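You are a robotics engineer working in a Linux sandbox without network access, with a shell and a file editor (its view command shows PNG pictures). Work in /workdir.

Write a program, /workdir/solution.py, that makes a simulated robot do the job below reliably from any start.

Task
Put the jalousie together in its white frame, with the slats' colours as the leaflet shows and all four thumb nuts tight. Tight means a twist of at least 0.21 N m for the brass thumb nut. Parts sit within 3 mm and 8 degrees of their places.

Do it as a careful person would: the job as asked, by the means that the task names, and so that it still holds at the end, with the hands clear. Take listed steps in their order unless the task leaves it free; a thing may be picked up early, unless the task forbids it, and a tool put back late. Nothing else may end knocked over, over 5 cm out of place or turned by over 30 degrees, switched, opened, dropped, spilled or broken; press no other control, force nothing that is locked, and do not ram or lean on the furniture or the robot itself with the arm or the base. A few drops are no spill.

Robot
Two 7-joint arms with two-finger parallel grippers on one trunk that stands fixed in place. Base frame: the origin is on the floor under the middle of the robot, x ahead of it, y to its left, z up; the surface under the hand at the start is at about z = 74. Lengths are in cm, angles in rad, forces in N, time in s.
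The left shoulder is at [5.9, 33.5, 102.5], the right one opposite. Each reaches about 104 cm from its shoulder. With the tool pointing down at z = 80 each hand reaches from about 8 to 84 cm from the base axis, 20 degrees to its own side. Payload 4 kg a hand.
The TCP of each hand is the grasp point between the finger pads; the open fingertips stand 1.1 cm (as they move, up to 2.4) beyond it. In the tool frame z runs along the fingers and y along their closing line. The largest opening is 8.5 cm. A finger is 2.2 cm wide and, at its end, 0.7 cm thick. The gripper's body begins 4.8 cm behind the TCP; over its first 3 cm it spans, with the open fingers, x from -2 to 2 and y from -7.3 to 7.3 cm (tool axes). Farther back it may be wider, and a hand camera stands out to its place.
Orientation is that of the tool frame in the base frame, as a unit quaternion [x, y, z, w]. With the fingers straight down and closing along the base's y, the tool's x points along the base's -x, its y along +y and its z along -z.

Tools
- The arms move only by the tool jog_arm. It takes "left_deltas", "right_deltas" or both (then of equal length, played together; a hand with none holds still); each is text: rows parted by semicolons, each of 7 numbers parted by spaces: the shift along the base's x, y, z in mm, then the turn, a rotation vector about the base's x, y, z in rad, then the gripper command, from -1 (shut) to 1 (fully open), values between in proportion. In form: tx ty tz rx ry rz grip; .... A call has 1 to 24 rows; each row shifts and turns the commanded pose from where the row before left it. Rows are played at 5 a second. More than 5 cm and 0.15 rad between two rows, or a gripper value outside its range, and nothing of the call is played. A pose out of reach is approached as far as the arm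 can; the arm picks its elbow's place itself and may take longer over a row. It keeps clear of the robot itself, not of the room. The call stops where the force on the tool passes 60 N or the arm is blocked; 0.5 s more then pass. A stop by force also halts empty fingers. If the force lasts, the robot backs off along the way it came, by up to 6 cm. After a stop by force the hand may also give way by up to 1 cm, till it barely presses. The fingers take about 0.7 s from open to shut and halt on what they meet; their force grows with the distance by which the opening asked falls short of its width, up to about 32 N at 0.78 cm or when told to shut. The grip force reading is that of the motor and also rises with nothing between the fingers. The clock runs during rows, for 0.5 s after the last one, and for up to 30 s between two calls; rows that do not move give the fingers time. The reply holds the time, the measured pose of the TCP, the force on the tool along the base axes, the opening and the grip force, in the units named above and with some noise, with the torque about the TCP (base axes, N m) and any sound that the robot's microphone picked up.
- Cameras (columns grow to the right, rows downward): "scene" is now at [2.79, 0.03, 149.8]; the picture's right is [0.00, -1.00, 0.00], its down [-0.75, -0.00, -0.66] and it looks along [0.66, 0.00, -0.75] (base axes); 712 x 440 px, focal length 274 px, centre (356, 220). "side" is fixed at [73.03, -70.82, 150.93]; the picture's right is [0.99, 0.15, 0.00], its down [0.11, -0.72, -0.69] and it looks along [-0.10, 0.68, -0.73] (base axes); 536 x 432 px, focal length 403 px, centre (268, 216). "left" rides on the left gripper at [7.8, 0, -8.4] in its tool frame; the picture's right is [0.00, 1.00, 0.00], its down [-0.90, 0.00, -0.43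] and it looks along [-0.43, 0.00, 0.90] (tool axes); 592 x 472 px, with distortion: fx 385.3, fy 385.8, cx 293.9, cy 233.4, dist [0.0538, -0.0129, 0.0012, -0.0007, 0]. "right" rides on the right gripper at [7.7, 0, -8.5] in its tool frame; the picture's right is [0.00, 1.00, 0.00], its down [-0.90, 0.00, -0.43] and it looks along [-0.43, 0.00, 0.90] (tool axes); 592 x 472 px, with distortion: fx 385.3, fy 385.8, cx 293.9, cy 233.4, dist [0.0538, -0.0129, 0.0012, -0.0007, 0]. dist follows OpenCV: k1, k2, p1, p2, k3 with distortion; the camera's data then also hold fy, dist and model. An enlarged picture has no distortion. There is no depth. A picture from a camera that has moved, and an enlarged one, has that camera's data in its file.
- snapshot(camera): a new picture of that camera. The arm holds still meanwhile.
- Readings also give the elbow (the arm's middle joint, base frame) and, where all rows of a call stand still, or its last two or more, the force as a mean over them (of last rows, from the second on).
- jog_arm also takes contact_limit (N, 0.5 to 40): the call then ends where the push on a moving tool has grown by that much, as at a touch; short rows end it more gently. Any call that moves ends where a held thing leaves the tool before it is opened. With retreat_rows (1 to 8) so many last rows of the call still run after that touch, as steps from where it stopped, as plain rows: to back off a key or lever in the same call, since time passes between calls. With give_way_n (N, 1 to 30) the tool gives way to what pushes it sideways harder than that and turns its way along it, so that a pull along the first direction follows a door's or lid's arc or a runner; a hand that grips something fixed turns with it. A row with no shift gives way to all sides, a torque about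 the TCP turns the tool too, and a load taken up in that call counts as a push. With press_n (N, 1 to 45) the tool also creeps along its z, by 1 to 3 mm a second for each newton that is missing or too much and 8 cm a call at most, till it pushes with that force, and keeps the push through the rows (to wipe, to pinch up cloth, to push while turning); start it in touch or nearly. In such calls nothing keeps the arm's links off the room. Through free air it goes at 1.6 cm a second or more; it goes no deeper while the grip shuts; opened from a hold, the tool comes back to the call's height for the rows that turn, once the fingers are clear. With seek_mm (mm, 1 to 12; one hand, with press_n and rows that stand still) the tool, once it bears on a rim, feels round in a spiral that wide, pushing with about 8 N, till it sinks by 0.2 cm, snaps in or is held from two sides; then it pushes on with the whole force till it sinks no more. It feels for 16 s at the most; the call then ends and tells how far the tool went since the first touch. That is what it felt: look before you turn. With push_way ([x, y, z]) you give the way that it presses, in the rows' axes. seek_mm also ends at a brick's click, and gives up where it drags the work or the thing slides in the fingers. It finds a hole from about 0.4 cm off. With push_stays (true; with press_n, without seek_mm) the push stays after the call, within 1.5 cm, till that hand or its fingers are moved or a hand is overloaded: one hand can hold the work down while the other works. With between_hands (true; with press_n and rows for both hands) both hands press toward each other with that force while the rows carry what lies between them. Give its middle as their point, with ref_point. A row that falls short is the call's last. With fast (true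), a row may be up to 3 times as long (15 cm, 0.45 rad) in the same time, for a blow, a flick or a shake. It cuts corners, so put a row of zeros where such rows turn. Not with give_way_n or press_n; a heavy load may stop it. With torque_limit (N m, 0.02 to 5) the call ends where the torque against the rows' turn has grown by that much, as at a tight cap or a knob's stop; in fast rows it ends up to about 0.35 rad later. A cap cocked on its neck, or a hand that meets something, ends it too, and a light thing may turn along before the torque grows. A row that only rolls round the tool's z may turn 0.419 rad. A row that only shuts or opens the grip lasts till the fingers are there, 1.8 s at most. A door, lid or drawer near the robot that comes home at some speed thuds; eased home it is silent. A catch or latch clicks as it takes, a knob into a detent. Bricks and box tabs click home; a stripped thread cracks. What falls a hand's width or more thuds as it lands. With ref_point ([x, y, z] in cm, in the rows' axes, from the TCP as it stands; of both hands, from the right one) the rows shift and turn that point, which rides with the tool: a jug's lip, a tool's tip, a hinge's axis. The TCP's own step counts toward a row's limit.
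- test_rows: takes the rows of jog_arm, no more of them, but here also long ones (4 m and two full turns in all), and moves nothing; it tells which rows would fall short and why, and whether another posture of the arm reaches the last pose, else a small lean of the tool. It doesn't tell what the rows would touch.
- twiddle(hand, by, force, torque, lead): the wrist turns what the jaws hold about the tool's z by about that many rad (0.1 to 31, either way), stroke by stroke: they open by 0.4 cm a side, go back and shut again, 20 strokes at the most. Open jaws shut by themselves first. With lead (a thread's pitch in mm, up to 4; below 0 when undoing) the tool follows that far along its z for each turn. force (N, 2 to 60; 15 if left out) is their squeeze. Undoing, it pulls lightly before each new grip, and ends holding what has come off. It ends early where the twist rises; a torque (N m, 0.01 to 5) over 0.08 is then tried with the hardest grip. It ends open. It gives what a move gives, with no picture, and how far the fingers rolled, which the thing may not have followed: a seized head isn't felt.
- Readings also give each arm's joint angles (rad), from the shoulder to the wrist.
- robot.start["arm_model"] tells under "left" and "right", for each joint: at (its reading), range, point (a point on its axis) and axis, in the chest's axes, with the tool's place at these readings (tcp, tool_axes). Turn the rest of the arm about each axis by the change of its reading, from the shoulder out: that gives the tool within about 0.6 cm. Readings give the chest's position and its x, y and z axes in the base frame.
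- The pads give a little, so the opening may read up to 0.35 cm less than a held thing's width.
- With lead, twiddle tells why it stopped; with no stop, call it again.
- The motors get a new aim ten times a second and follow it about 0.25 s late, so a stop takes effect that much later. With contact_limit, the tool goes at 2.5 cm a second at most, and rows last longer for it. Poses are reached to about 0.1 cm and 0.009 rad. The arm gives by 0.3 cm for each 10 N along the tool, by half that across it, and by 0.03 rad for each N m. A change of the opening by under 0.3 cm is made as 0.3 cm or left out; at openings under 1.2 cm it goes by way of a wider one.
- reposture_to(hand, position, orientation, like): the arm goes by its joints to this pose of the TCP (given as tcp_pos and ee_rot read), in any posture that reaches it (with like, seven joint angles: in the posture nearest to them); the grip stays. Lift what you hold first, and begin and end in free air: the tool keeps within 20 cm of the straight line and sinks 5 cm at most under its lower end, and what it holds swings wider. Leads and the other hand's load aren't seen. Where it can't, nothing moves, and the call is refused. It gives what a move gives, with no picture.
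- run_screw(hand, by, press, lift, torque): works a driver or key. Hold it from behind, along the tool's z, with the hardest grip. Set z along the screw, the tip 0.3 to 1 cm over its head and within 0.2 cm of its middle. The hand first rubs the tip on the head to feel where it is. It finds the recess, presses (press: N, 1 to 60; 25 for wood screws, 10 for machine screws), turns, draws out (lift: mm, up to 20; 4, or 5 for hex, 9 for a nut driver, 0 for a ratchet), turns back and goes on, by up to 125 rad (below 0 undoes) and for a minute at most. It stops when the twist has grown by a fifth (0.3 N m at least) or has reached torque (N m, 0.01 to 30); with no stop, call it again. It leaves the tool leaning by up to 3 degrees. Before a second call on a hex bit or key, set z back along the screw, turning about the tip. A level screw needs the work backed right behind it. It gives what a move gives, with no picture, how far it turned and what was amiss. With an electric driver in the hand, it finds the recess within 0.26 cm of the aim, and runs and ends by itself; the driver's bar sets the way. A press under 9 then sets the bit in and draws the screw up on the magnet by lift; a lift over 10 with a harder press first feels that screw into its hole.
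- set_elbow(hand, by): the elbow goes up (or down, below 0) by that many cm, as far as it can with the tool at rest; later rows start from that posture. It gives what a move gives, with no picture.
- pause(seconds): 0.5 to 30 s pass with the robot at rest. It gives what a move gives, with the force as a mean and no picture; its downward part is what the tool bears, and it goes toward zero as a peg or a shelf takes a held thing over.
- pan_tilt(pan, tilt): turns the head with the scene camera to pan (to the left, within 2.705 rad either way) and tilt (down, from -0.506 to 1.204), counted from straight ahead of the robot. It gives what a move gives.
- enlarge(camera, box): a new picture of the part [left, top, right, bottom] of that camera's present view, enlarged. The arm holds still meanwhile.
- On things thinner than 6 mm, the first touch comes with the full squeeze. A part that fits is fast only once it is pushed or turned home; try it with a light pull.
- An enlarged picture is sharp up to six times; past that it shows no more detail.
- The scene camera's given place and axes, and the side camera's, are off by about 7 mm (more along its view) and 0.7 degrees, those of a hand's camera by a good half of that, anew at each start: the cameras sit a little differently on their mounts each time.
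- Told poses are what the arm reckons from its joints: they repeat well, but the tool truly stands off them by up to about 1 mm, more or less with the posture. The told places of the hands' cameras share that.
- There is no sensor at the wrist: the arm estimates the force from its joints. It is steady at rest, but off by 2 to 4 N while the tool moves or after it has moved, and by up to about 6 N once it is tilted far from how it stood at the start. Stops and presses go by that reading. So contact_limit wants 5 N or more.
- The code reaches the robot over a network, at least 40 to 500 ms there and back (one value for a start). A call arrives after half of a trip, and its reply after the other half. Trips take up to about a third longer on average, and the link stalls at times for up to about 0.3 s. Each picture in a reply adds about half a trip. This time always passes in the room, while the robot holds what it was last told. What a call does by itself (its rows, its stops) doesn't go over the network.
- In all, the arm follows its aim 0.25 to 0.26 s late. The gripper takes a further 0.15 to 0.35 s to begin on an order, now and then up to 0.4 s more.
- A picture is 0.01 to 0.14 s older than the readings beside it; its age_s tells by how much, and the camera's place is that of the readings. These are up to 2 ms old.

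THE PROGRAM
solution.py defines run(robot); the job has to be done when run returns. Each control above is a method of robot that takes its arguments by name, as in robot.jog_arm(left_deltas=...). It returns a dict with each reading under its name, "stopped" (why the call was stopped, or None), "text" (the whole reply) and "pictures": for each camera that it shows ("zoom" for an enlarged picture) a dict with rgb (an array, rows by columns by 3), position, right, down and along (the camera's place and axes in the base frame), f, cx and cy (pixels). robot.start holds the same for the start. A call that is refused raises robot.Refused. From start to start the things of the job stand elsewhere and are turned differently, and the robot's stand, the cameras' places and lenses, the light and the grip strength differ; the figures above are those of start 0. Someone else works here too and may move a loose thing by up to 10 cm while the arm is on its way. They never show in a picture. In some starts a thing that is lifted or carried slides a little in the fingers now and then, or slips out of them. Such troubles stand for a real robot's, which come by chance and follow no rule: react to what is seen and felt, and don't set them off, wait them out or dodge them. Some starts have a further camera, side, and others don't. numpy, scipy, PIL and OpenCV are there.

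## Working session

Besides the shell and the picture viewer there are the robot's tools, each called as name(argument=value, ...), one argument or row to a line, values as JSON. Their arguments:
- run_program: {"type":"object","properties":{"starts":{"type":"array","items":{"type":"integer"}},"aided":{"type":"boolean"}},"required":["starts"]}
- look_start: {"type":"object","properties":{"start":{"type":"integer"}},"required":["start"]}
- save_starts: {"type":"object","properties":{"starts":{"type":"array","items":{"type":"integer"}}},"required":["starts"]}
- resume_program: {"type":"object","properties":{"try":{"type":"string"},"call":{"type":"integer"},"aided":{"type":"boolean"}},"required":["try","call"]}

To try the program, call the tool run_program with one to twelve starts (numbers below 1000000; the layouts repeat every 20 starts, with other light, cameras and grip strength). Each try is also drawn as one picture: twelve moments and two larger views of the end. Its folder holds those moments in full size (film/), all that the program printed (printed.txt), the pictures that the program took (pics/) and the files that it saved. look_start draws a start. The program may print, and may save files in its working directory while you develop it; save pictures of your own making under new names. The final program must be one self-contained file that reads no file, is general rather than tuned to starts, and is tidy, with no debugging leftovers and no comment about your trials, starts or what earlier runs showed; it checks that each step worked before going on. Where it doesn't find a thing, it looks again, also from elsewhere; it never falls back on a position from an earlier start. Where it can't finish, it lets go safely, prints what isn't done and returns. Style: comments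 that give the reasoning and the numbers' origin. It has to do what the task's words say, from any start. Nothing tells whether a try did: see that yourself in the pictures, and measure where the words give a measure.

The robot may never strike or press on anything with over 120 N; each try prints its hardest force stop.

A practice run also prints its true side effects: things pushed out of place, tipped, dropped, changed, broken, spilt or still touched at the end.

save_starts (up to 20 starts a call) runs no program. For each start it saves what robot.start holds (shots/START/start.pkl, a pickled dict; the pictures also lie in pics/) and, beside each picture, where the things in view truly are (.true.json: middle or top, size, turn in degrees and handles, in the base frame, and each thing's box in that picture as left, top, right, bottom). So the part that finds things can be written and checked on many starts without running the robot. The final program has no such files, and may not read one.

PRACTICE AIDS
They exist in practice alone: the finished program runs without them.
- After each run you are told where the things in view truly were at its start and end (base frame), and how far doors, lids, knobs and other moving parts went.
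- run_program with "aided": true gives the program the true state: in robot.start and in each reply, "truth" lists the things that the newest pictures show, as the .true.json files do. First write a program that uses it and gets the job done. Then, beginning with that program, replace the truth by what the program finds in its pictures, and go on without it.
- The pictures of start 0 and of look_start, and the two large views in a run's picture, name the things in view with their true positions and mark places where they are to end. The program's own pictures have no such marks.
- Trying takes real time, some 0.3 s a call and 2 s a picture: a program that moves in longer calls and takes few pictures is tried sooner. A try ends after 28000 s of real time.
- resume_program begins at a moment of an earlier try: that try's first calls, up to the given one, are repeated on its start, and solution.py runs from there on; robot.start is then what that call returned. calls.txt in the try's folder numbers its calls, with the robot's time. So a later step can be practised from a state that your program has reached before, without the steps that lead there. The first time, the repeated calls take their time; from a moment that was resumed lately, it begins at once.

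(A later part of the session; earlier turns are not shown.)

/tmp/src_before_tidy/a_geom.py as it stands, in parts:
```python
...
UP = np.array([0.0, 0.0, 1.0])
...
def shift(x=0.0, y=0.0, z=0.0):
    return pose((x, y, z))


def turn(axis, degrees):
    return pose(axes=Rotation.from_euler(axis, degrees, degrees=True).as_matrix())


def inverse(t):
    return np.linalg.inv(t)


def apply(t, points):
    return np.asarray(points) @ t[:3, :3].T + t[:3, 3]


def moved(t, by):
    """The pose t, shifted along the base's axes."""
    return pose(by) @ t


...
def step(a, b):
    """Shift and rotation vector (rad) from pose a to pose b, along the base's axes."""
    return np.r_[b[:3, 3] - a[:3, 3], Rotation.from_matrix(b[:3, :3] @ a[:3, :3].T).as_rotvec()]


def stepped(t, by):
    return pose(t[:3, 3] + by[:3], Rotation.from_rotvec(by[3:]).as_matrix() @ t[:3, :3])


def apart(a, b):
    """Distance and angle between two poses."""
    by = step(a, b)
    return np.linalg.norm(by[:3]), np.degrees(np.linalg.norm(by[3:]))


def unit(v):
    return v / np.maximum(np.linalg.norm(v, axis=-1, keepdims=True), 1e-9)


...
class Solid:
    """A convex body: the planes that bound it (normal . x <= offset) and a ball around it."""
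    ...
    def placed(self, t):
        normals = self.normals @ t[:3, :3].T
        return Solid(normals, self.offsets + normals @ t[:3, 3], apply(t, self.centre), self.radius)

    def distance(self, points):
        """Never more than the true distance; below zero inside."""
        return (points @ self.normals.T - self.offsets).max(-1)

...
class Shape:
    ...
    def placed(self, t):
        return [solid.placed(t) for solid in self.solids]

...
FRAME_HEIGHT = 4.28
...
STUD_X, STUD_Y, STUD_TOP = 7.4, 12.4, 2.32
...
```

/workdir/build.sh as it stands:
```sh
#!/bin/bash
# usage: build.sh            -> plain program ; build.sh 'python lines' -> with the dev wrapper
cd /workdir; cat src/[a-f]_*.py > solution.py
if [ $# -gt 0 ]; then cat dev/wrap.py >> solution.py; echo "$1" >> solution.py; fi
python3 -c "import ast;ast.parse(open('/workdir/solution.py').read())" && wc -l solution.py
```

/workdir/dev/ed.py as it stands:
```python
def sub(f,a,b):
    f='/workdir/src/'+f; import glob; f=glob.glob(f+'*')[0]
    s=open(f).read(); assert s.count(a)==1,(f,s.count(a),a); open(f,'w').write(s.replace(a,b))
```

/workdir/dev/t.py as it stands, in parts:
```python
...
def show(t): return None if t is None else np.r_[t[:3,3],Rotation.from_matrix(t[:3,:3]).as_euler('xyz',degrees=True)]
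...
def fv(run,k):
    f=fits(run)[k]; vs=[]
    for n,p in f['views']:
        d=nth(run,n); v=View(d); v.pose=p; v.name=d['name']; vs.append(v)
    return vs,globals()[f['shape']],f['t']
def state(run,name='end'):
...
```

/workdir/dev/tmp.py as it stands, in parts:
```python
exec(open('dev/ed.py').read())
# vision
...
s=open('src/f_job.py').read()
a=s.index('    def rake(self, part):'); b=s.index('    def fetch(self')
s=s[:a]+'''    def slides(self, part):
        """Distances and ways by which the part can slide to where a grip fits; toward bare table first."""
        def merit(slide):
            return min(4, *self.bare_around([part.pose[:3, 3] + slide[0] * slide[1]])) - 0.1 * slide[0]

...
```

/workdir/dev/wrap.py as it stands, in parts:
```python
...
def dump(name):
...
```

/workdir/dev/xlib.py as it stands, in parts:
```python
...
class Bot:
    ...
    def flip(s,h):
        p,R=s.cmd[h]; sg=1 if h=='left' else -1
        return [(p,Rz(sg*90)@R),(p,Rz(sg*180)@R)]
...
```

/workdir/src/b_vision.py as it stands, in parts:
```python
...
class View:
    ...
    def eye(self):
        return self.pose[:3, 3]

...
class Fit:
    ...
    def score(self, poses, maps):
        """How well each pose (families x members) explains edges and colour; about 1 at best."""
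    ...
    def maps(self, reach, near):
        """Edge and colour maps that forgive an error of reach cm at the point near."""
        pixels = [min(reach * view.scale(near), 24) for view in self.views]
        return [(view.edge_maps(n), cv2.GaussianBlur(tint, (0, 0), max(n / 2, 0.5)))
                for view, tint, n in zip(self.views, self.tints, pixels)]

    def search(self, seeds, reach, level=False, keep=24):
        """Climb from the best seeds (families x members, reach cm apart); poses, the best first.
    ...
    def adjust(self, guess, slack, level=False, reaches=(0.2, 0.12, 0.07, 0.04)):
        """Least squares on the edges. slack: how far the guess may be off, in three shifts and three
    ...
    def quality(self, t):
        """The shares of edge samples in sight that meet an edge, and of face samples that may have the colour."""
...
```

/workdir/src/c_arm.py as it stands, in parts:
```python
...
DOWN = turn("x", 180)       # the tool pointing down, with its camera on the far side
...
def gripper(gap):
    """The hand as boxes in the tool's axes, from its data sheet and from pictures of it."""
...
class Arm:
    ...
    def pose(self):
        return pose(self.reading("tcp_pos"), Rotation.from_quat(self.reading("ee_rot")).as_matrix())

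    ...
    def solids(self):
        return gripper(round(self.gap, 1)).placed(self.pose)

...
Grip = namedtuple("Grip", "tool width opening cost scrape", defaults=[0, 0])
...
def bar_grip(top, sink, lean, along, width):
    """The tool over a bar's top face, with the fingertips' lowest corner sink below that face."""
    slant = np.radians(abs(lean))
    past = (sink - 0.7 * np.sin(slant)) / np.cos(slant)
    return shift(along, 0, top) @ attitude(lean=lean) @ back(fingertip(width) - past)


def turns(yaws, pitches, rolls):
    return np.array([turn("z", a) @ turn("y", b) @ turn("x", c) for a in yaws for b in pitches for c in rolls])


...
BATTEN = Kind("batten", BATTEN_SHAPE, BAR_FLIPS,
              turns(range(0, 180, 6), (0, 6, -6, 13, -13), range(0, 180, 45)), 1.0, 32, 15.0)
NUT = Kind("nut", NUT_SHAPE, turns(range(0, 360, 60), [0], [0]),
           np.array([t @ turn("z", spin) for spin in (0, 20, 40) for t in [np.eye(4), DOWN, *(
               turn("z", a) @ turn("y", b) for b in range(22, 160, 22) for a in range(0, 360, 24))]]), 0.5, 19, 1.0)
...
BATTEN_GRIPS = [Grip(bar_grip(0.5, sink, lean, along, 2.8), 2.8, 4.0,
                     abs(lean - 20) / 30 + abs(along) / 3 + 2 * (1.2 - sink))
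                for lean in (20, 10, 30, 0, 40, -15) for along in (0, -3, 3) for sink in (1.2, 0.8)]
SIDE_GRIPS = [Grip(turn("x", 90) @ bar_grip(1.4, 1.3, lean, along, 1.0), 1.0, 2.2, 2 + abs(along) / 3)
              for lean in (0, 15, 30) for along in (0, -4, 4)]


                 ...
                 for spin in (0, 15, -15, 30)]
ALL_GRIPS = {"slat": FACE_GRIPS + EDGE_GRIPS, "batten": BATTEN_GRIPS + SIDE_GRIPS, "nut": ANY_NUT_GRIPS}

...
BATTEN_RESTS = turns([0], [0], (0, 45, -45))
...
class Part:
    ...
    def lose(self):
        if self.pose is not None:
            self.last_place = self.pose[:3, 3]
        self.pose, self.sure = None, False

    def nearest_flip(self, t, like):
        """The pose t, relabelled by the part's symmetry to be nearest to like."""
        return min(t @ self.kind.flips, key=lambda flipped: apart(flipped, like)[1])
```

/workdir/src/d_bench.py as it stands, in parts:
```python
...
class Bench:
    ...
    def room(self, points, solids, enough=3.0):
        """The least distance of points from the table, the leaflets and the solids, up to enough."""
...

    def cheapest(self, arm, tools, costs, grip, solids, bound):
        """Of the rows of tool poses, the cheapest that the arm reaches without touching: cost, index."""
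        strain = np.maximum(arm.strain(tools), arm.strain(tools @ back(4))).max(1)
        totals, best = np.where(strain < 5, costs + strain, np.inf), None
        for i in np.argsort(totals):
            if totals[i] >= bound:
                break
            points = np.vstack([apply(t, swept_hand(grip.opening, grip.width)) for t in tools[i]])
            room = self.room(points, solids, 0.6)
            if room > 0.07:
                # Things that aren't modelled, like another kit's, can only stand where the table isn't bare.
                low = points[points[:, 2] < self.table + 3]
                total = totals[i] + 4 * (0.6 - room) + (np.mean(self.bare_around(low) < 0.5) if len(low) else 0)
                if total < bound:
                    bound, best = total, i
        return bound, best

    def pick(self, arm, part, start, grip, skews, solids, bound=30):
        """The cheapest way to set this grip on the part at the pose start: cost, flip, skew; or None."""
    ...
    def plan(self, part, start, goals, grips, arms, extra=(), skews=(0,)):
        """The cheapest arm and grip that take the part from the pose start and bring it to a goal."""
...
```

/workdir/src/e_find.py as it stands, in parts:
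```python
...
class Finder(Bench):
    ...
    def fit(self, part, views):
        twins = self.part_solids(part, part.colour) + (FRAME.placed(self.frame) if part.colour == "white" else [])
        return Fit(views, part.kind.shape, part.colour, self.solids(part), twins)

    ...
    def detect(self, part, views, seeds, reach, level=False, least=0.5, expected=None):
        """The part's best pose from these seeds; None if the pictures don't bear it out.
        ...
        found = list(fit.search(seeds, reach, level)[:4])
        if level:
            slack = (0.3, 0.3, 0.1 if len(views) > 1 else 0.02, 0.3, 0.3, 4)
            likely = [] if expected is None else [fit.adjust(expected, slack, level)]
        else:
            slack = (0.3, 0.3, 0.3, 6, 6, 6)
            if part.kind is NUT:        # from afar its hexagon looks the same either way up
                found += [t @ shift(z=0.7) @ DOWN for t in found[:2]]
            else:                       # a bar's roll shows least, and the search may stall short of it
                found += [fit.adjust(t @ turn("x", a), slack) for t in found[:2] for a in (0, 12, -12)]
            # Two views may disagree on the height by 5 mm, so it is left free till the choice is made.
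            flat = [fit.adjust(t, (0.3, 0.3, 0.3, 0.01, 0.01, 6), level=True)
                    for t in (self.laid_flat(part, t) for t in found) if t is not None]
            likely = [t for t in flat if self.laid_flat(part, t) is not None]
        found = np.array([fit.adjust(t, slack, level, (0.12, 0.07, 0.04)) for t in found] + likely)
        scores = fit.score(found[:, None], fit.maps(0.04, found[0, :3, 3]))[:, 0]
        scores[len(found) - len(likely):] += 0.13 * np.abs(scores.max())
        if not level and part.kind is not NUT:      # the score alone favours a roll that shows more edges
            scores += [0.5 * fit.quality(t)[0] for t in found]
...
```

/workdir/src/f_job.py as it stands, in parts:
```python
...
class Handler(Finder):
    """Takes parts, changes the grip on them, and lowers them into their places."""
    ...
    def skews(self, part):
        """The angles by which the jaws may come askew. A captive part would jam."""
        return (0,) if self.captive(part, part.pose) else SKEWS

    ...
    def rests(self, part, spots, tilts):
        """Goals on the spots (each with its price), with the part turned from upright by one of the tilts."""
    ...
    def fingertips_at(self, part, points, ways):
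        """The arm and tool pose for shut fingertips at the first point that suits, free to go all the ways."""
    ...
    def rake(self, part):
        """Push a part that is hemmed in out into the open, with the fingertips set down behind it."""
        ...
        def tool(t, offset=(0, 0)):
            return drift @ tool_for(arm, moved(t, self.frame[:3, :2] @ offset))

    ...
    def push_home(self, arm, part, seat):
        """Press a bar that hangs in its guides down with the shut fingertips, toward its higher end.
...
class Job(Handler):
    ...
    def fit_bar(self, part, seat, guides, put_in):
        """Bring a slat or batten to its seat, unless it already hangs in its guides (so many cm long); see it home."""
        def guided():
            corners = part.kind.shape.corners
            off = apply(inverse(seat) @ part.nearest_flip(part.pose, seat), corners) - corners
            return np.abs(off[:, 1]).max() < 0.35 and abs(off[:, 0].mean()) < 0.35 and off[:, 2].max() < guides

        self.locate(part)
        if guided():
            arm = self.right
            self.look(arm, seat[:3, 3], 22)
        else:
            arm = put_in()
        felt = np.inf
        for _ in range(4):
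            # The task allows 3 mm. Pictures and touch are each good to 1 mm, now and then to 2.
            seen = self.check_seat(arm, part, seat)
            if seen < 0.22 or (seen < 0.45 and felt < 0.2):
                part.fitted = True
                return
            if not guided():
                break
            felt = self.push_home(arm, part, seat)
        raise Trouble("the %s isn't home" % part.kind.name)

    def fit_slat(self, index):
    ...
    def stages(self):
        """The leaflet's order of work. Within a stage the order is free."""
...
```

```bash
cd /workdir && python - <<'E'
exec(open('dev/ed.py').read())
sub('c_','''SIDE_GRIPS = [Grip(turn("x", 90) @ bar_grip(1.4, 1.3, lean, along, 1.0), 1.0, 2.2, 2 + abs(along) / 3)
              for lean in (0, 15, 30) for along in (0, -4, 4)]
''','''# One that has fallen into the gap between frame and tray has nothing but its ends in the open.
END_GRIPS = [Grip(bar_grip(0.5, sink, lean, along, 2.8), 2.8, 4.0, 3 + abs(along) / 2 + abs(lean) / 30 + 4 * (0.8 - sink))
             for lean in (0, 20) for along in (0, -7, 7, -11, 11, -12, 12, -13, 13) for sink in (0.8, 0.5)]
SIDE_GRIPS = [Grip(turn("x", 90) @ bar_grip(1.4, 1.3, lean, along, 1.0), 1.0, 2.2, 2 + abs(along) / 2)
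              for lean in (0, 15, 30) for along in (0, -4, 4, -12.5, 12.5)]
''')
sub('c_','''"batten": BATTEN_GRIPS + SIDE_GRIPS,''','''"batten": BATTEN_GRIPS + END_GRIPS + SIDE_GRIPS,''')
sub('e_','''            else:                       # a bar's roll shows least, and the search may stall short of it
                found += [fit.adjust(t @ turn("x", a), slack) for t in found[:2] for a in (0, 12, -12)]
''','''            else:                       # a bar's roll and its place along itself show least: the search may stall
                slid = np.array([[t @ shift(x) for x in np.arange(-7, 7.1, 0.1)] for t in found[:2]])
                slid = slid[range(len(slid)), fit.score(slid, fit.maps(0.2, found[0][:3, 3])).argmax(1)]
                found += [fit.adjust(t @ turn("x", a), slack) for t in slid for a in (0, 12, -12)]
''')
sub('f_','''            felt = self.push_home(arm, part, seat)
        raise''','''            felt = self.push_home(arm, part, seat)
        part.sure = False       # it was measured only for how it hangs in its guides
        raise''')
E
cat > dev/q14.py <<'E'
exec(open('/workdir/dev/t.py').read())
R='027_start210'; j=state(R,'s09'); vs,sh,t=fv(R,121)
arm=j.left if 'left' in vs[0].name else j.right
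for v in vs: v.blind=gripper(8.5).placed(v.told@inverse(arm.camera))
j.battens[1].pose=fv(R,88)[2]; b=j.battens[0]; b.lose()
for c in ((67.46,-22.05,82.85),(64.95,-27.5,77.9),(64,-28,78),(66,-26,79),(68,-22,79.5)):
    near=np.array(c)+np.array(list(itertools.product((0,-1,1),repeat=3))); t0=time.time()
    r=j.detect(b,vs,np.array([pose(x) for x in near])@BATTEN.turns[:,None],1.0,least=.62); print(show(r),r is not None and j.fit(b,vs).quality(r),time.time()-t0)
for R,k in (('027_start208',118),('027_start210',88),('027_start211',87)):
    j=state(R,'end'); b=[x for x in j.battens if not x.fitted][0]; b.pose=fv(R,k)[2]
    spots=list(enumerate(itertools.islice(j.spots(b,b.pose[:3,3]),3))); t0=time.time()
    p=j.plan(b,b.pose,j.rests(b,spots,BATTEN_RESTS),ALL_GRIPS['batten'],j.arms,skews=j.skews(b)); print(R,[s[1][:2,3] for s in spots],time.time()-t0)
    if p: print(p.arm.name,p.cost,show(p.grip.tool@DOWN),apart(p.skew,np.eye(4))[1],(b.pose@p.flip@p.grip.tool)[:3,3],show(p.goal.poses[0]))
E
python dev/q14.py
```

```text
[  66.71  -24.95   78.62 -170.17  -12.91   55.25] (np.float64(0.8759398496240601), np.float64(0.982226540175556)) 3.6851866245269775
[  66.71  -24.95   78.63 -170.22  -12.92   55.24] (np.float64(0.8721804511278195), np.float64(0.9822026767860116)) 3.310988664627075
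[ 66.71 -24.95  78.63   9.72 -12.92  55.24] (np.float64(0.8721804511278195), np.float64(0.9821727787815553)) 3.1462841033935547
[ 66.71 -24.95  78.63   9.77 -12.92  55.24] (np.float64(0.8721804511278195), np.float64(0.9821944446831625)) 3.3754990100860596
[ 66.71 -24.95  78.63   9.76 -12.93  55.24] (np.float64(0.8721804511278195), np.float64(0.9821950170388345)) 3.1724693775177
027_start208 [array([44.06, 22.41]), array([44.06, 26.41]), array([ 42.09, -27.59])] 0.4265725612640381
right 12.829893976605188 [-11.     0.     2.34  -0.     0.     0.  ] 0.0 [ 47.55 -12.58  77.13] [44.06 22.41 74.56  0.    0.   90.03]
027_start210 [array([47.94, -6.52]), array([48.45, -2.53]), array([48.46,  1.47])] 0.27003931999206543
right 11.596614861435812 [-12.     0.     2.34  -0.     0.     0.  ] 0.0 [ 50.53 -27.05  76.81] [47.94 -6.52 74.53 -0.   -0.   89.87]
027_start211 [array([58.16,  0.45]), array([58.16,  4.45]), array([58.17,  8.45])] 0.22203707695007324
right 13.175229189987952 [-13.     0.     2.34  -0.     0.     0.  ] 0.0 [ 61.42 -22.99  76.98] [58.16  0.45 74.58  0.   -0.   89.9 ]
```

```bash
cd /workdir && ./build.sh 'ONLY=[0,9,10]; DROP=1.0; EARLY=8; NDROP=1; SEED=3'
```

```text
2084 solution.py
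```

run_program(
  starts=[210,211],
  aided=true,
)

```text
start 210: the program ran to its end; ended at 388 s after 198 calls; force stops 0; side effects: none; picture: runs/028_start210/film.png
truly, at the start (base frame, cm): jalousie slat middle [65.5, 27.6, 76.8], turned -90.0 degrees; jalousie slat middle [65.5, 16.8, 76.8], turned -90.0 degrees; jalousie slat middle [65.5, 24.9, 76.8], turned -90.0 degrees; jalousie slat middle [65.5, 14.1, 76.8], turned -90.0 degrees; jalousie slat middle [65.5, 22.2, 76.8], turned -90.0 degrees; jalousie slat middle [65.5, 11.4, 76.8], turned -90.0 degrees; jalousie slat middle [65.5, 19.5, 76.8], turned -90.0 degrees; jalousie slat middle [65.5, 8.7, 76.8], turned -90.0 degrees; cover batten middle [62.2, -32.0, 76.3], turned 0.0 degrees; cover batten middle [62.2, -37.8, 76.3], turned 0.0 degrees; brass thumb nut middle [46.9, -42.9, 74.9], turned 38.0 degrees; brass thumb nut middle [50.4, -41.7, 75.3], turned -102.0 degrees; brass thumb nut middle [70.9, -51.8, 74.9], turned -146.0 degrees; brass thumb nut middle [48.2, -52.8, 74.9], turned -101.0 degrees; jalousie frame middle [64.0, -10.5, 77.3], turned -90.0 degrees; jalousie leaflet middle [86.9, 10.7, 87.3], turned -90.0 degrees
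truly, at the end (base frame, cm): jalousie slat middle [65.5, 27.6, 76.8], turned -90.0 degrees; jalousie slat middle [65.5, 16.8, 76.8], turned -90.0 degrees; jalousie slat middle [65.5, 24.9, 76.8], turned -90.0 degrees; jalousie slat middle [65.5, 14.1, 76.8], turned -90.0 degrees; jalousie slat middle [65.5, 22.2, 76.8], turned -90.0 degrees; jalousie slat middle [65.5, 11.4, 76.8], turned -90.0 degrees; jalousie slat middle [65.5, 19.5, 76.8], turned -90.0 degrees; jalousie slat middle [65.5, 8.7, 76.8], turned -90.0 degrees; cover batten middle [71.5, -10.5, 78.8], turned 90.0 degrees; cover batten middle [56.6, -10.4, 78.8], turned 90.0 degrees; brass thumb nut middle [46.9, -42.9, 74.9], turned 38.0 degrees; brass thumb nut middle [50.4, -41.7, 75.3], turned -102.0 degrees; brass thumb nut middle [70.9, -51.8, 74.9], turned -146.0 degrees; brass thumb nut middle [48.2, -52.8, 74.9], turned -101.0 degrees; trigger stick middle [53.0, -72.3, 80.7], turned -90.0 degrees; lever rest middle [53.0, -67.2, 78.3], turned -90.0 degrees
the far batten: a batten slipped out of the right hand
the near batten: a batten slipped out of the right hand
done t 388.2 pics 52

start 211: the program ran to its end; ended at 344 s after 199 calls; force stops 0; side effects: none; picture: runs/028_start211/film.png
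truly, at the start (base frame, cm): jalousie slat middle [75.5, 32.6, 76.8], turned -90.0 degrees; jalousie slat middle [75.5, 21.8, 76.8], turned -90.0 degrees; jalousie slat middle [75.5, 29.9, 76.8], turned -90.0 degrees; jalousie slat middle [75.5, 19.1, 76.8], turned -90.0 degrees; jalousie slat middle [75.5, 27.2, 76.8], turned -90.0 degrees; jalousie slat middle [75.5, 16.4, 76.8], turned -90.0 degrees; jalousie slat middle [75.5, 24.5, 76.8], turned -90.0 degrees; jalousie slat middle [75.5, 13.7, 76.8], turned -90.0 degrees; cover batten middle [72.2, -27.0, 76.3], turned 0.0 degrees; cover batten middle [72.2, -32.8, 76.3], turned 0.0 degrees; brass thumb nut middle [62.5, -48.3, 74.9], turned 32.0 degrees; brass thumb nut middle [74.8, -46.7, 74.9], turned -170.0 degrees; brass thumb nut middle [59.0, -42.9, 74.9], turned -135.0 degrees; brass thumb nut middle [82.1, -42.6, 75.7], turned -67.0 degrees; jalousie frame middle [74.0, -5.5, 77.3], turned -90.0 degrees
truly, at the end (base frame, cm): jalousie slat middle [75.5, 32.6, 76.8], turned -90.0 degrees; jalousie slat middle [75.5, 21.8, 76.8], turned -90.0 degrees; jalousie slat middle [75.5, 29.9, 76.8], turned -90.0 degrees; jalousie slat middle [75.5, 19.1, 76.8], turned -90.0 degrees; jalousie slat middle [75.5, 27.2, 76.8], turned -90.0 degrees; jalousie slat middle [75.5, 16.4, 76.8], turned -90.0 degrees; jalousie slat middle [75.5, 24.5, 76.8], turned -90.0 degrees; jalousie slat middle [75.5, 13.7, 76.8], turned -90.0 degrees; cover batten middle [81.5, -5.5, 78.8], turned 90.0 degrees; cover batten middle [66.7, -5.5, 78.8], turned 90.0 degrees; brass thumb nut middle [62.5, -48.3, 74.9], turned 32.0 degrees; brass thumb nut middle [74.8, -46.7, 74.9], turned -170.0 degrees; brass thumb nut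 middle [59.0, -42.9, 74.9], turned -135.0 degrees; brass thumb nut middle [82.1, -42.6, 75.7], turned -67.0 degrees; trigger stick middle [63.0, -67.3, 80.7], turned -90.0 degrees; lever rest middle [63.0, -62.2, 78.3], turned -90.0 degrees
the far batten: a batten slipped out of the right hand
the near batten: a batten slipped out of the right hand
done t 343.8 pics 52
```

```bash
cd /workdir; for r in 210 211; do echo == $r; grep -E "INJECT|TROUBLE|detect batten|plan|held|finger|seat|push|STEP|feel|SOUND" runs/028_start$r/log.txt | sed 's/ q \[[^]]*\]//; s/err \[[^]]*\] F/F/; s/  */ /g' | cut -c1-200 | awk '$1>135' | head -19; done; ls runs/028_start210/film
```

```text
== 210
 141.3 feel right short 0.07 F [ 0.6 -0.1 1.3] 
 143.0 held right gap 2.81 40.8 TRUE [62.2, -32.0, 76.3] yaw 0.0 tilt 0 err [-0.09 -0.01 -0.03]
 144.7 feel right short 0.07 F [ 0.6 0.9 -1.1] TRUE [62.2, -32.0, 77.4] yaw 0.0 tilt 0 err [-0.14 -0.01 -0.03]
 144.7 INJECT batten right row 3 [ 63.45 -28.76 82.49][-0. 0.8 13.7]
 149.5 TROUBLE a batten slipped out of the right hand
 174.4 detect batten [ 62.55 -27.59 74.52][0. 0. 0.6] (87, [28, 29], [0.96, 0.99]) 7.4s TRUE [62.7, -27.6, 74.5] yaw 1.0 tilt 0 err [-0.15 0.01 0.02]
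 174.4 plan batten [ 62.6 -27.6 74.5] 0.1s None
 174.4 plan batten [ 62.6 -27.6 74.5] 0.4s right cost 16.8 w 2.8 grip [-12. 0. 2.34][-0. 0. 0.] skew 0 goal [48.42 -2.51 74.52][-0. -0. 89.9]
 187.1 detect batten [ 62.59 -27.6 74.52][ 0. -0.1 0.7] (88, [30], [1.0, 0.97]) 0.4s TRUE [62.7, -27.6, 74.5] yaw 1.0 tilt 0 err [-0.11 0. 0.02]
 195.7 feel right short -0.00 F [ 0.6 -0.2 1. ] 
 197.2 held right gap 2.81 40.8 TRUE [62.7, -27.6, 74.5] yaw 1.0 tilt 0 err [-0.11 -0.08 0.02]
 199.5 feel right short 0.08 F [-0.1 -0.3 -1. ] TRUE [62.8, -27.5, 77.4] yaw 1.0 tilt 0 err [-0.07 -0.08 0. ]
 208.6 feel right short 0.14 F [ 0. -0.6 2. ] TRUE [48.4, -2.4, 74.5] yaw 90.0 tilt 0 err [ 0.08 -0.1 0.03]
 226.6 detect batten [48.28 -2.38 74.52][ 0. -0. 90.] (109, [31, 32], [0.97, 0.98]) 4.4s TRUE [48.4, -2.4, 74.5] yaw 90.0 tilt 0 err [-0.12 0.02 0.02]
 226.6 plan batten [48.3 -2.4 74.5] 0.1s right cost 5.2 w 2.8 grip [-0.29 0. 2.12][ -0. -10. 0.] skew 0 goal [ 71.3 -10.54 80.12][-4. -0. 89.9]
 244.6 detect batten [48.32 -2.36 74.53][-0. 0.1 89.9] (110, [33], [1.0, 0.99]) 0.5s TRUE [48.4, -2.4, 74.5] yaw 90.0 tilt 0 err [-0.08 0.04 0.03]
 252.3 feel right short -0.03 F [-0.3 -0.3 -0.3] 
 254.0 held right gap 2.81 40.5 TRUE [48.3, -2.4, 74.5] yaw 90.0 tilt 0 err [0.02 0.04 0.03]
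 255.6 feel right short -0.01 F [-1. -1.5 -2.9] TRUE [48.4, -2.3, 75.7] yaw 90.0 tilt 0 err [0.03 0.02 0.02]
== 211
 151.3 detect batten [ 74.28 -23.02 75.02][-17.1 -0.7 1.1] (86, [28, 29], [0.99, 0.99]) 9.0s TRUE [74.2, -22.9, 75.0] yaw 1.0 tilt 163 err [ 0.08 -0.12 0.02]
 151.3 plan batten [ 74.3 -23. 75. ] 0.1s None
 151.3 plan batten [ 74.3 -23. 75. ] 0.3s right cost 24.5 w 2.8 grip [-12. 0. 2.34][-0. 0. 0.] skew 0 goal [58.15 -3.53 74.53][-0. -0. 89.9]
 165.1 detect batten [ 74.29 -23.01 75.02][-17.1 -0.8 1.2] (87, [30], [1.0, 1.0]) 0.3s TRUE [74.2, -22.9, 75.0] yaw 1.0 tilt 163 err [ 0.09 -0.11 0.02]
 172.3 feel right short 0.01 F [0.6 2.2 1.3] 
 173.8 held right gap 2.8 39.1 TRUE [74.2, -23.0, 75.1] yaw 1.0 tilt 162 err [ 0.09 -0.09 -0.06]
 176.2 feel right short 0.02 F [-0.9 0.6 -1.8] TRUE [74.1, -23.0, 78.9] yaw 2.0 tilt 163 err [ 0.14 -0.02 0.04]
 185.3 feel right short 0.06 F [-1.1 0. 1.6] TRUE [58.1, -3.6, 74.5] yaw 90.0 tilt 180 err [ 0.15 0.12 -0.04]
 201.2 detect batten [58.13 -3.6 74.53][ 0. 0. 90.2] (108, [31, 32], [0.95, 0.98]) 5.4s TRUE [58.0, -3.6, 74.5] yaw 90.0 tilt 180 err [ 0.13 -0. 0.03]
 201.2 plan batten [58.1 -3.6 74.5] 0.1s right cost 11.6 w 2.8 grip [-0.59 0. 2.13][ -0. -20. -0.] skew 0 goal [81.51 -5.59 80.57][-11. -0. 89.9]
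 218.2 detect batten [58.13 -3.6 74.52][-0. 0.1 90.3] (109, [33], [1.0, 1.0]) 0.5s TRUE [58.0, -3.6, 74.5] yaw 90.0 tilt 180 err [ 0.13 -0. 0.02]
 225.5 feel right short 0.01 F [-1.2 1.1 3. ] 
 227.0 held right gap 2.8 38.5 TRUE [58.2, -3.6, 74.5] yaw 90.0 tilt 180 err [-0.03 -0. 0.02]
 228.4 feel right short 0.00 F [-1.1 2.2 -2.6] TRUE [58.0, -3.6, 75.8] yaw 90.0 tilt 180 err [ 0.06 -0.03 -0.02]
 238.6 feel right short 0.06 F [-1.1 2.2 -1.1] TRUE [81.4, -5.5, 80.6] yaw 90.0 tilt 167 err [ 0.09 -0.11 0.03]
 242.6 seat off 0.10
 242.6 STEP 10 the near batten call 112
 249.0 plan batten [ 72.3 -32.9 76.3] 0.1s right cost 2.2 w 2.8 grip [-0.22 0. 1.72][ -0. -10. 0.] skew 0 goal [66.74 -5.55 79.53][-0. -0. 89.9]
 261.6 detect batten [ 72.32 -32.85 76.29][-0.3 -0.1 -0.2] (124, [40], [1.0, 1.0]) 0.6s TRUE [72.2, -32.8, 76.3] yaw 0.0 tilt 0 err [ 0.12 -0.05 -0.01]
00_0s.png
01_33s.png
02_51s.png
03_77s.png
04_95s.png
05_121s.png
06_145s.png
07_184s.png
08_223s.png
09_279s.png
10_319s.png
11_388s.png
```

```bash
cd /workdir && nproc && grep -n ", 30)\|= 30\|=30\|None, 30" src/*.py; sed -n '/^class Solid/,/^def box/p' src/a_geom.py | head -90; ls runs/024_start40/*.pkl | tr '\n' ' '; grep -n "def tilt_of" -A8 src/*.py
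```

```text
2
src/c_arm.py:238:            turns(range(0, 180, 10), (0, 12, -12, 25, -25), range(0, 180, 30)), 1.0, 25, 3.0)
src/c_arm.py:254:              for lean in (0, 15, -15, 30) for along in (-2.5, 2.5, -4.5, 4.5, 0)
src/c_arm.py:263:              for lean in (0, 15, 30) for along in (0, -4, 4, -12.5, 12.5)]
src/c_arm.py:278:                 for spin in (0, 15, -15, 30)]
src/d_bench.py:102:    def pick(self, arm, part, start, grip, skews, solids, bound=30):
src/d_bench.py:113:        solids, best, bound = self.solids(part) + list(extra), None, 30
src/f_job.py:156:        found = {arm: self.cheapest(arm, tools, costs, Grip(None, 0, 0), self.solids(part), 30) for arm in self.arms}
src/f_job.py:296:        best = self.cheapest(arm, tools, np.zeros(len(tools)), Grip(None, 0, 0), self.solids(part), 30)[1]
src/f_job.py:317:            best = self.cheapest(arm, tool_for(arm, poses), costs, grip, self.solids(), 30)[1]
class Solid:
    """A convex body: the planes that bound it (normal . x <= offset) and a ball around it."""

    def __init__(self, normals, offsets, centre, radius):
        self.normals, self.offsets, self.centre, self.radius = normals, offsets, centre, radius

    def placed(self, t):
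        normals = self.normals @ t[:3, :3].T
        return Solid(normals, self.offsets + normals @ t[:3, 3], apply(t, self.centre), self.radius)

    def distance(self, points):
        """Never more than the true distance; below zero inside."""
        return (points @ self.normals.T - self.offsets).max(-1)

    def entry(self, origin, way, shrink=0.0):
        """The multiple of way at which a ray from origin enters the body; inf if it misses."""
        room = self.offsets - shrink - origin @ self.normals.T
        rate = way @ self.normals.T
        cross = room / np.where(np.abs(rate) < 1e-9, 1e-9, rate)
        first = np.where(rate <= -1e-9, cross, 0).max(-1)
        last = np.where(rate > -1e-9, cross, np.inf).min(-1)
        return np.where(first < last, first, np.inf)


class Shape:
    """A thing made of prisms, with sample points on its edges and faces, gap apart."""

    def __init__(self, prisms, marks=(), gap=0.5, drawn=True):
        self.solids, self.corners, lines, patches = [], np.empty((0, 3)), [], []
        for outline, bottom, top in prisms:
            low, high = (np.c_[outline, np.full(len(outline), z)] for z in (bottom, top))
            corners = np.vstack([low, high])
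            centre = corners.mean(0)
            out = unit(np.cross(np.roll(low, -1, 0) - low, UP))
            out *= np.sign(out[0] @ (low[0] - centre))
            solid = Solid(np.vstack([out, UP, -UP]), np.r_[(out * low).sum(1), top, -bottom],
                          centre, np.linalg.norm(corners - centre, axis=1).max())
            self.solids.append(solid)
            self.corners = np.vstack([self.corners, corners])
            for i in range(len(outline)):
                j = (i + 1) % len(outline)
                if drawn:       # the uprights of a round prism show only where they outline it
                    lines += [(low[i], low[j], out[i], -UP, True), (high[i], high[j], out[i], UP, True),
                              (low[i], high[i], out[i], out[i - 1], len(outline) <= 6)]
                grid = itertools.product(spread(0, 1, 1.5 * gap / np.linalg.norm(low[j] - low[i])),
                                         spread(0, top - bottom, 1.5 * gap))
                patches.append(([low[i] + s * (low[j] - low[i]) + h * UP for s, h in grid], out[i],
                                np.linalg.norm(low[j] - low[i]) * (top - bottom)))
            grid = np.array(list(itertools.product(*(spread(c.min(), c.max(), 1.5 * gap) for c in outline.T))))
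            grid = grid[((grid @ out[:, :2].T) < solid.offsets[:-2]).all(1)]
            area = cv2.contourArea(outline.astype(np.float32))
            patches += [(np.c_[grid, np.full(len(grid), z)], n, area) for z, n in ((bottom, -UP), (top, UP))]
        lines += [(np.array(a, float), np.array(b, float), n, n, True) for a, b, n in marks]
        samples = []
        for a, b, one, other, sharp in lines:
            along = spread(0, 1, gap / np.linalg.norm(b - a))
            samples += [(a + s * (b - a), (b - a) / len(along), one, other, sharp) for s in along]
        if samples:
            self.edge, self.piece, self.one, self.other, self.sharp = map(np.array, zip(*samples))
        self.face, self.facing, self.area = map(np.array, zip(*(
            (p, n, area / len(points)) for points, n, area in patches for p in points)))
        self.skin = np.vstack([self.corners, self.face] + ([self.edge] if drawn else []))

    def placed(self, t):
        return [solid.placed(t) for solid in self.solids]

    def unhidden(self, points, eyes):
        """For each eye, the points that the thing's own bulk doesn't hide."""
        free = np.ones((len(eyes), len(points)), bool)
        for solid in self.solids if len(self.solids) > 1 else ():
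            free &= solid.entry(points, eyes[:, None] - points, shrink=0.02) > 1
        return free

    def edges_seen(self, eyes):
        way = unit(eyes[:, None] - self.edge)
        one, other = (way * self.one).sum(-1), (way * self.other).sum(-1)
        # An edge between two faces is skipped where one of them is a mere sliver (under 7 deg).
        outline = (one > 0) != (other > 0)
        return (outline | (self.sharp & (np.minimum(one, other) > 0.12))) & self.unhidden(self.edge, eyes)

    def faces_seen(self, eyes):
        """For each eye, the area that each face sample shows to it."""
        facing = (unit(eyes[:, None] - self.face) * self.facing).sum(-1)
        return np.maximum(facing, 0) * self.area * self.unhidden(self.face, eyes)


class Bored(Shape):
    """A shape with a bore along z. The rim at its far end, seen through it, tells much about the tilt."""

    def __init__(self, prisms, radius, half_length, gap):
runs/024_start40/end.pkl runs/024_start40/fits.pkl runs/024_start40/s00.pkl runs/024_start40/s01.pkl runs/024_start40/s02.pkl runs/024_start40/s03.pkl runs/024_start40/s04.pkl runs/024_start40/s05.pkl runs/024_start40/s06.pkl runs/024_start40/s07.pkl runs/024_start40/s08.pkl runs/024_start40/s09.pkl runs/024_start40/s10.pkl runs/024_start40/s11.pkl runs/024_start40/s12.pkl runs/024_start40/s13.pkl runs/024_start40/s14.pkl src/a_geom.py:87:def tilt_of(t):
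src/a_geom.py-88-    return inverse(upright(t)) @ t
src/a_geom.py-89-
src/a_geom.py-90-
src/a_geom.py-91-def spread(low, high, gap):
src/a_geom.py-92-    """Middles of the equal pieces, none longer than gap, between low and high."""
src/a_geom.py-93-    count = max(1, int(np.ceil(abs(high - low) / gap)))
src/a_geom.py-94-    return low + (np.arange(count) + 0.5) / count * (high - low)
src/a_geom.py-95-
```

```bash
cd /workdir && python - <<'E'
exec(open('dev/ed.py').read())
sub('d_','def pick(self, arm, part, start, grip, skews, solids, bound=30):','def pick(self, arm, part, start, grip, skews, solids, bound=np.inf):')
sub('d_','list(extra), None, 30','list(extra), None, np.inf')
sub('d_','def cheapest(self, arm, tools, costs, grip, solids, bound):','def cheapest(self, arm, tools, costs, grip, solids, bound=np.inf):')
sub('f_','self.solids(part), 30) for arm','self.solids(part)) for arm')
sub('f_','self.solids(part), 30)[1]','self.solids(part))[1]')
sub('f_','self.solids(), 30)[1]','self.solids())[1]')
E
cat > dev/drop.py <<'E'
exec(open('/workdir/dev/t.py').read())
import copy
from multiprocessing import Pool
class Done(Exception): pass
def settle(j,part,t,v,w,T=0.55):
    sh=part.kind.shape; pts=sh.skin
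    if part.kind is NUT: pts=np.vstack([sh.corners,sh.edge[::2]])
    ext=np.ptp(sh.corners,axis=0); I=np.array([ext[1]**2+ext[2]**2,ext[0]**2+ext[2]**2,ext[0]**2+ext[1]**2])/12
    S=j.solids(part)+[Solid(np.array([UP]),np.array([j.table]),t[:3,3],99)]
    n=unit(j.frame[:3,:3]@(-1,0,0.35)); S.append(Solid(np.array([n]),np.array([n@apply(j.frame,(13.2,0,-FRAME_HEIGHT))]),t[:3,3],99))
    p,R=t[:3,3].copy(),t[:3,:3].copy(); dt=0.0012
    for k in range(int(T/dt)):
        P=pts@R.T+p
        if k%15==0: near=[s for s in S if s.distance(P).min()<2.0]
        F=np.array([0,0,-981.]); M=np.zeros(3); Iw=R@np.diag(1/I)@R.T
        for s in near:
            D=P@s.normals.T-s.offsets; d=D.max(1); m=d<0
            if not m.any(): continue
            wt=d[m]**2; wt/=wt.sum(); r=wt@P[m]-p; nn=unit(wt@s.normals[D[m].argmax(1)]); vel=v+np.cross(w,r); vn=vel@nn
            me=1/(1+np.cross(r,nn)@Iw@np.cross(r,nn))
            fn=max(0,40000*-d.min()-300*me*vn); vt=vel-vn*nn; sp=np.linalg.norm(vt)+1e-9; u=vt/sp; mt=1/(1+np.cross(r,u)@Iw@np.cross(r,u))
            f=fn*nn-u*min(0.5*fn,0.5*mt*sp/dt); F+=f; M+=np.cross(r,f)
        v=v+F*dt; w=(w+Iw@M*dt)*0.996; p=p+v*dt; R=Rotation.from_rotvec(w*dt).as_matrix()@R
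    return pose(p,R)
def setup(run,stepno):
    j=state(run,'s%02d'%stepno); cap={}
    def fetch(part,goals,grips,arms): cap.update(part=part,goals=goals,grips=grips,arms=arms); raise Done
    j.fetch=fetch; j.locate=lambda p:None; j.spot_nuts=lambda:None
    if stepno>=9:
        nx=state(run,'s%02d'%min(stepno+1,14))
        if all(n.pose is None for n in j.nuts): j.nuts=nx.nuts
    try: sum(j.stages(),[])[stepno][1]()
    except Done: pass
    del j.fetch
    return j,cap
def verdict(j,cap):
    part=cap['part']; out=[]
    def take(p,plan): out.append(plan); raise Done
    j.take=take; part.blocked=0; part.sure=True
    try: j.fetch(**cap)
    except Done: return 'direct' if any(out[0].goal is g for g in cap['goals']) else 'aside'
    except Trouble as e:
        if 'spot' in str(e): return 'NOSPOT'
    def tips(*a):
        r=Handler.fingertips_at(j,*a)
        if r: raise Done
    j.fingertips_at=tips
    try: j.rake(part)
    except Done: return 'rake'
    return 'NONE'
def one(c):
    run,stepno,seed=c; rng=np.random.default_rng(seed)
    try: j,cap=setup(run,stepno); part=cap['part']; a=part.pose
    except Exception as e: return c,'skip',None,None,0
    if a is None: return c,'skip',None,None,0
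    b=part.nearest_flip(cap['goals'][0].poses[0],a); s=rng.random()
    level=j.frame[2,3]+STUD_TOP+1+{'slat':2,'batten':.6,'nut':.9}[part.kind.name]
    by=step(a,b); t=stepped(a,by*s); t[2,3]=level if s>0.03 else a[2,3]+2
    t=stepped(t,np.r_[rng.normal(size=2)*.7,0,rng.normal(size=3)*.1])
    while j.room(apply(t,part.kind.shape.skin),j.solids(part))<0.1 and t[2,3]<95: t=moved(t,0.5*UP)
    part.pose=settle(j,part,t,unit(by[:3]*(1,1,0))*rng.uniform(0,18),rng.normal(size=3)*(2 if part.kind is BATTEN else 4)+np.r_[0,0,by[5]*.5])
    t0=time.time(); local=inverse(j.frame)@part.pose
    return c,('off' if local[0,3]<-20.5 else verdict(j,cap)),part.pose,local,time.time()-t0
if __name__=='__main__':
    lo,hi,n,seed=map(int,sys.argv[1:5]); rng=np.random.default_rng(seed)
    runs=sys.argv[5:] or ['024_start40','024_start45','024_start52','024_start59']
    C=[(runs[rng.integers(len(runs))],int(rng.integers(lo,hi+1)),seed*1000+i) for i in range(n)]
    R=Pool(2).map(one,C,1); pickle.dump(R,open('/tmp/drop_%d_%d.pkl'%(lo,seed),'wb'))
    from collections import Counter; print(Counter(r[1] for r in R),'max time %.0f'%max(r[4] for r in R))
    for c,v,t,l,dt in R:
        if v in('NONE','NOSPOT','rake','off'): print(c,v,show(l).round(1),'%.0fs'%dt)
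E
export OMP_NUM_THREADS=1 OPENBLAS_NUM_THREADS=1; time timeout 560 python dev/drop.py 9 10 120 1
```

```text
Counter({'direct': 106, 'aside': 14}) max time 2
real	0m42.231s
user	1m21.980s
sys	0m0.698s
```

```bash
cd /workdir && export OMP_NUM_THREADS=1 OPENBLAS_NUM_THREADS=1; python -c "
exec(open('dev/t.py').read())
for r in pickle.load(open('/tmp/drop_9_1.pkl','rb'))[:14]: print(r[0],r[1],show(r[3]).round(1))"; time timeout 560 python dev/drop.py 9 10 400 2; time timeout 400 python dev/drop.py 1 8 200 1
```

```text
('024_start45', 10, 1000) direct [ -5.2 -11.4   0.5   0.2  -0.2 -35.2]
('024_start59', 10, 1001) direct [ -5.5 -10.5   0.5   0.2   1.2 -51.6]
('024_start40', 9, 1002) direct [  0.5 -12.6   0.5  -0.    0.3 -23.8]
('024_start59', 10, 1003) direct [ -3.4 -22.5  -2.   -0.3   0.   -9.9]
('024_start40', 9, 1004) direct [ -2.  -20.5  -2.   -0.5   0.   -3.1]
('024_start59', 9, 1005) direct [ -0.7 -19.5  -2.2   0.6  -1.7 -21.9]
('024_start45', 10, 1006) direct [ -5.8 -18.2  -2.8  -0.1  -4.1 -14.1]
('024_start45', 9, 1007) direct [ -1.8 -19.9  -2.5  -1.3  -5.  -19.8]
('024_start52', 10, 1008) aside [ -3.6 -18.4  -2.9 -50.    0.    1.7]
('024_start40', 9, 1009) aside [ -0.7 -17.5  -3.4 -16.   -0.   -2.1]
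('024_start59', 10, 1010) direct [ -1.6 -23.7  -2.   -0.3  -0.  -24.5]
('024_start59', 10, 1011) direct [ -4.  -20.7  -2.   -0.6  -0.   -9.8]
('024_start59', 9, 1012) direct [  0.8 -14.4   0.1  20.6  14.8 -25.4]
('024_start45', 10, 1013) direct [ -7.   -5.2   0.5  -0.7   0.2 -79. ]
Counter({'direct': 317, 'aside': 79, 'NONE': 3, 'rake': 1}) max time 15
('024_start45', 9, 2067) NONE [ 10.8  -2.8  -2.9 -48.2   0.  -89.9] 15s
('024_start52', 9, 2198) NONE [  11.4   -1.    -3.2 -152.1    0.    90. ] 4s
('024_start52', 9, 2306) NONE [ 12.7  -1.7  -2.9 128.4   0.   90. ] 5s
('024_start40', 10, 2319) rake [ -12.2   -0.9   -3.8 -180.     0.    92.1] 7s
Counter({'aside': 166, 'rake': 18, 'direct': 10, 'NONE': 6}) max time 38
('024_start40', 2, 1002) rake [ -0.3  17.3  -2.6 -48.1  -1.1  -0. ] 3s
('024_start59', 4, 1005) rake [ 1.6 30.  -2.  89.5 -0.   2.6] 4s
('024_start40', 1, 1009) NONE [  2.3  16.4  -2.2 100.9  -1.1   4.6] 4s
('024_start59', 3, 1012) rake [  0.6  16.8  -2.2 -78.1  -0.8   4.7] 5s
('024_start45', 4, 1022) rake [ 0.9 30.9 -2.  89.8 -0.2  3.1] 5s
('024_start45', 5, 1030) rake [  1.4  16.9  -2.7 130.3  -0.6   0.5] 5s
('024_start45', 1, 1036) NONE [  0.9   9.   -1.7  89.4 -20.7   4.7] 31s
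('024_start52', 5, 1037) rake [ -0.4  16.6  -2.2 -77.1  -0.5   1.3] 4s
('024_start40', 5, 1042) rake [ -0.6  16.9  -2.2 -75.8   0.2  -2.2] 3s
('024_start59', 7, 1047) rake [ 0.8 15.7 -3.1 61.8 -0.   0. ] 4s
('024_start40', 7, 1056) NONE [  1.6   6.2  -1.5  91.1 -22.5 -17.2] 3s
('024_start52', 7, 1057) rake [-0.8 15.4 -2.8 49.9  0.  -0. ] 3s
('024_start45', 4, 1059) rake [ 1.6 14.7 -1.4 25.5 -8.1 -3.9] 4s
('024_start52', 4, 1092) rake [  1.6  32.6  -2.  -90.8   0.    1.4] 3s
('024_start52', 4, 1095) rake [  1.5  16.9  -2.2 -77.1   0.8  -3. ] 3s
('024_start40', 6, 1099) rake [-0.1 30.6 -2.  89.6 -0.2  0.9] 4s
('024_start59', 2, 1115) NONE [  2.2  17.3  -2.2 114.8  -6.3  15. ] 4s
('024_start40', 7, 1134) rake [  2.   15.8  -2.3 101.2  -0.    1.1] 6s
('024_start52', 5, 1136) NONE [  1.2   1.2  -1.5  94.3 -20.7 -13.4] 11s
('024_start52', 1, 1140) rake [ 0.7 15.2 -2.6 39.8 -0.  -0. ] 4s
('024_start59', 3, 1146) NONE [  0.7   8.9  -1.7  90.6 -20.7  -2.1] 38s
('024_start59', 2, 1158) rake [  1.5  26.2  -0.4 -33.5  -0.1  -0. ] 14s
('024_start52', 8, 1167) rake [ 0.9 15.7 -3.  70.5  0.   0.1] 3s
('024_start45', 3, 1196) rake [ 2.3 15.8 -3.1 61.8 -0.   0.3] 5s
real	2m50.600s
user	5m34.119s
sys	0m1.657s

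real	2m54.223s
user	5m42.876s
sys	0m0.256s
```

```bash
cd /workdir && python - <<'E'
import glob,re
for f in sorted(glob.glob('runs/*/log.txt')):
    L=open(f).read().split('\n'); fr=None; last=None
    for i,l in enumerate(L):
        m=re.search(r'(CAL|frame) \[ ?(\S+) +(\S+)',l)
        if m and 'frame_in' not in l:
            try: fr=float(m[2]),float(m[3])
            except: pass
        if 'slipped' in l and 'TROUBLE' in l and not any('INJECT' in x for x in L[max(0,i-5):i]):
            kind=l.split()[3]; nx=[x for x in L[i:i+60] if 'detect '+kind in x and 'None' not in x and re.search(r'\[\d+, \d+\]',x)]
            if nx and fr:
                v=[float(x) for x in re.findall(r'-?\d+\.\d*',nx[0].split('detect')[1])[:6]]; print(f[5:17],l.split()[0],kind,'%.1f %.1f %.1f'%(v[0]-fr[0],v[1]-fr[1],v[2]-78.28),v[3:],'|',L[i-1].split()[1:3])
E
```

```text
013_start0/l 440.8 slat 1.3 22.0 -1.7 [5.3, 0.0, -0.1] | ['STOP', 'stopped']
013_start0/l 523.6 slat -14.8 24.2 -2.4 [-179.6, -0.5, 89.1] | ['STOP', 'stopped']
016_start12/ 707.9 nut 2.3 -26.5 -2.6 [179.9, 1.3, -82.5] | ['STOP', 'stopped']
017_start20/ 149.2 slat -18.1 -10.0 -3.9 [87.1, 0.3, 65.0] | ['STOP', 'stopped']
017_start20/ 996.6 batten -1.6 -21.5 -2.0 [0.5, 0.1, 0.2] | ['STOP', 'stopped']
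017_start20/ 2128.3 nut -6.6 -28.9 -2.2 [-1.2, 61.3, 6.2] | ['STOP', 'stopped']
018_start21/ 437.2 slat -12.9 12.5 -0.6 [81.6, 30.8, 156.2] | ['STOP', 'stopped']
018_start28/ 307.6 slat -14.8 -0.5 -3.2 [57.9, -0.1, 50.2] | ['STOP', 'stopped']
018_start28/ 616.8 slat -14.7 4.8 -4.0 [90.0, 0.0, 104.3] | ['STOP', 'stopped']
018_start28/ 1177.3 slat -7.1 38.2 -1.6 [-0.5, -6.0, -0.9] | ['STOP', 'stopped']
018_start29/ 125.2 slat 1.4 19.2 -0.8 [-5.3, 6.7, -179.0] | ['STOP', 'stopped']
023_start21/ 814.3 slat -18.6 13.5 -4.0 [90.0, 0.0, 144.1] | ['STOP', 'stopped']
```

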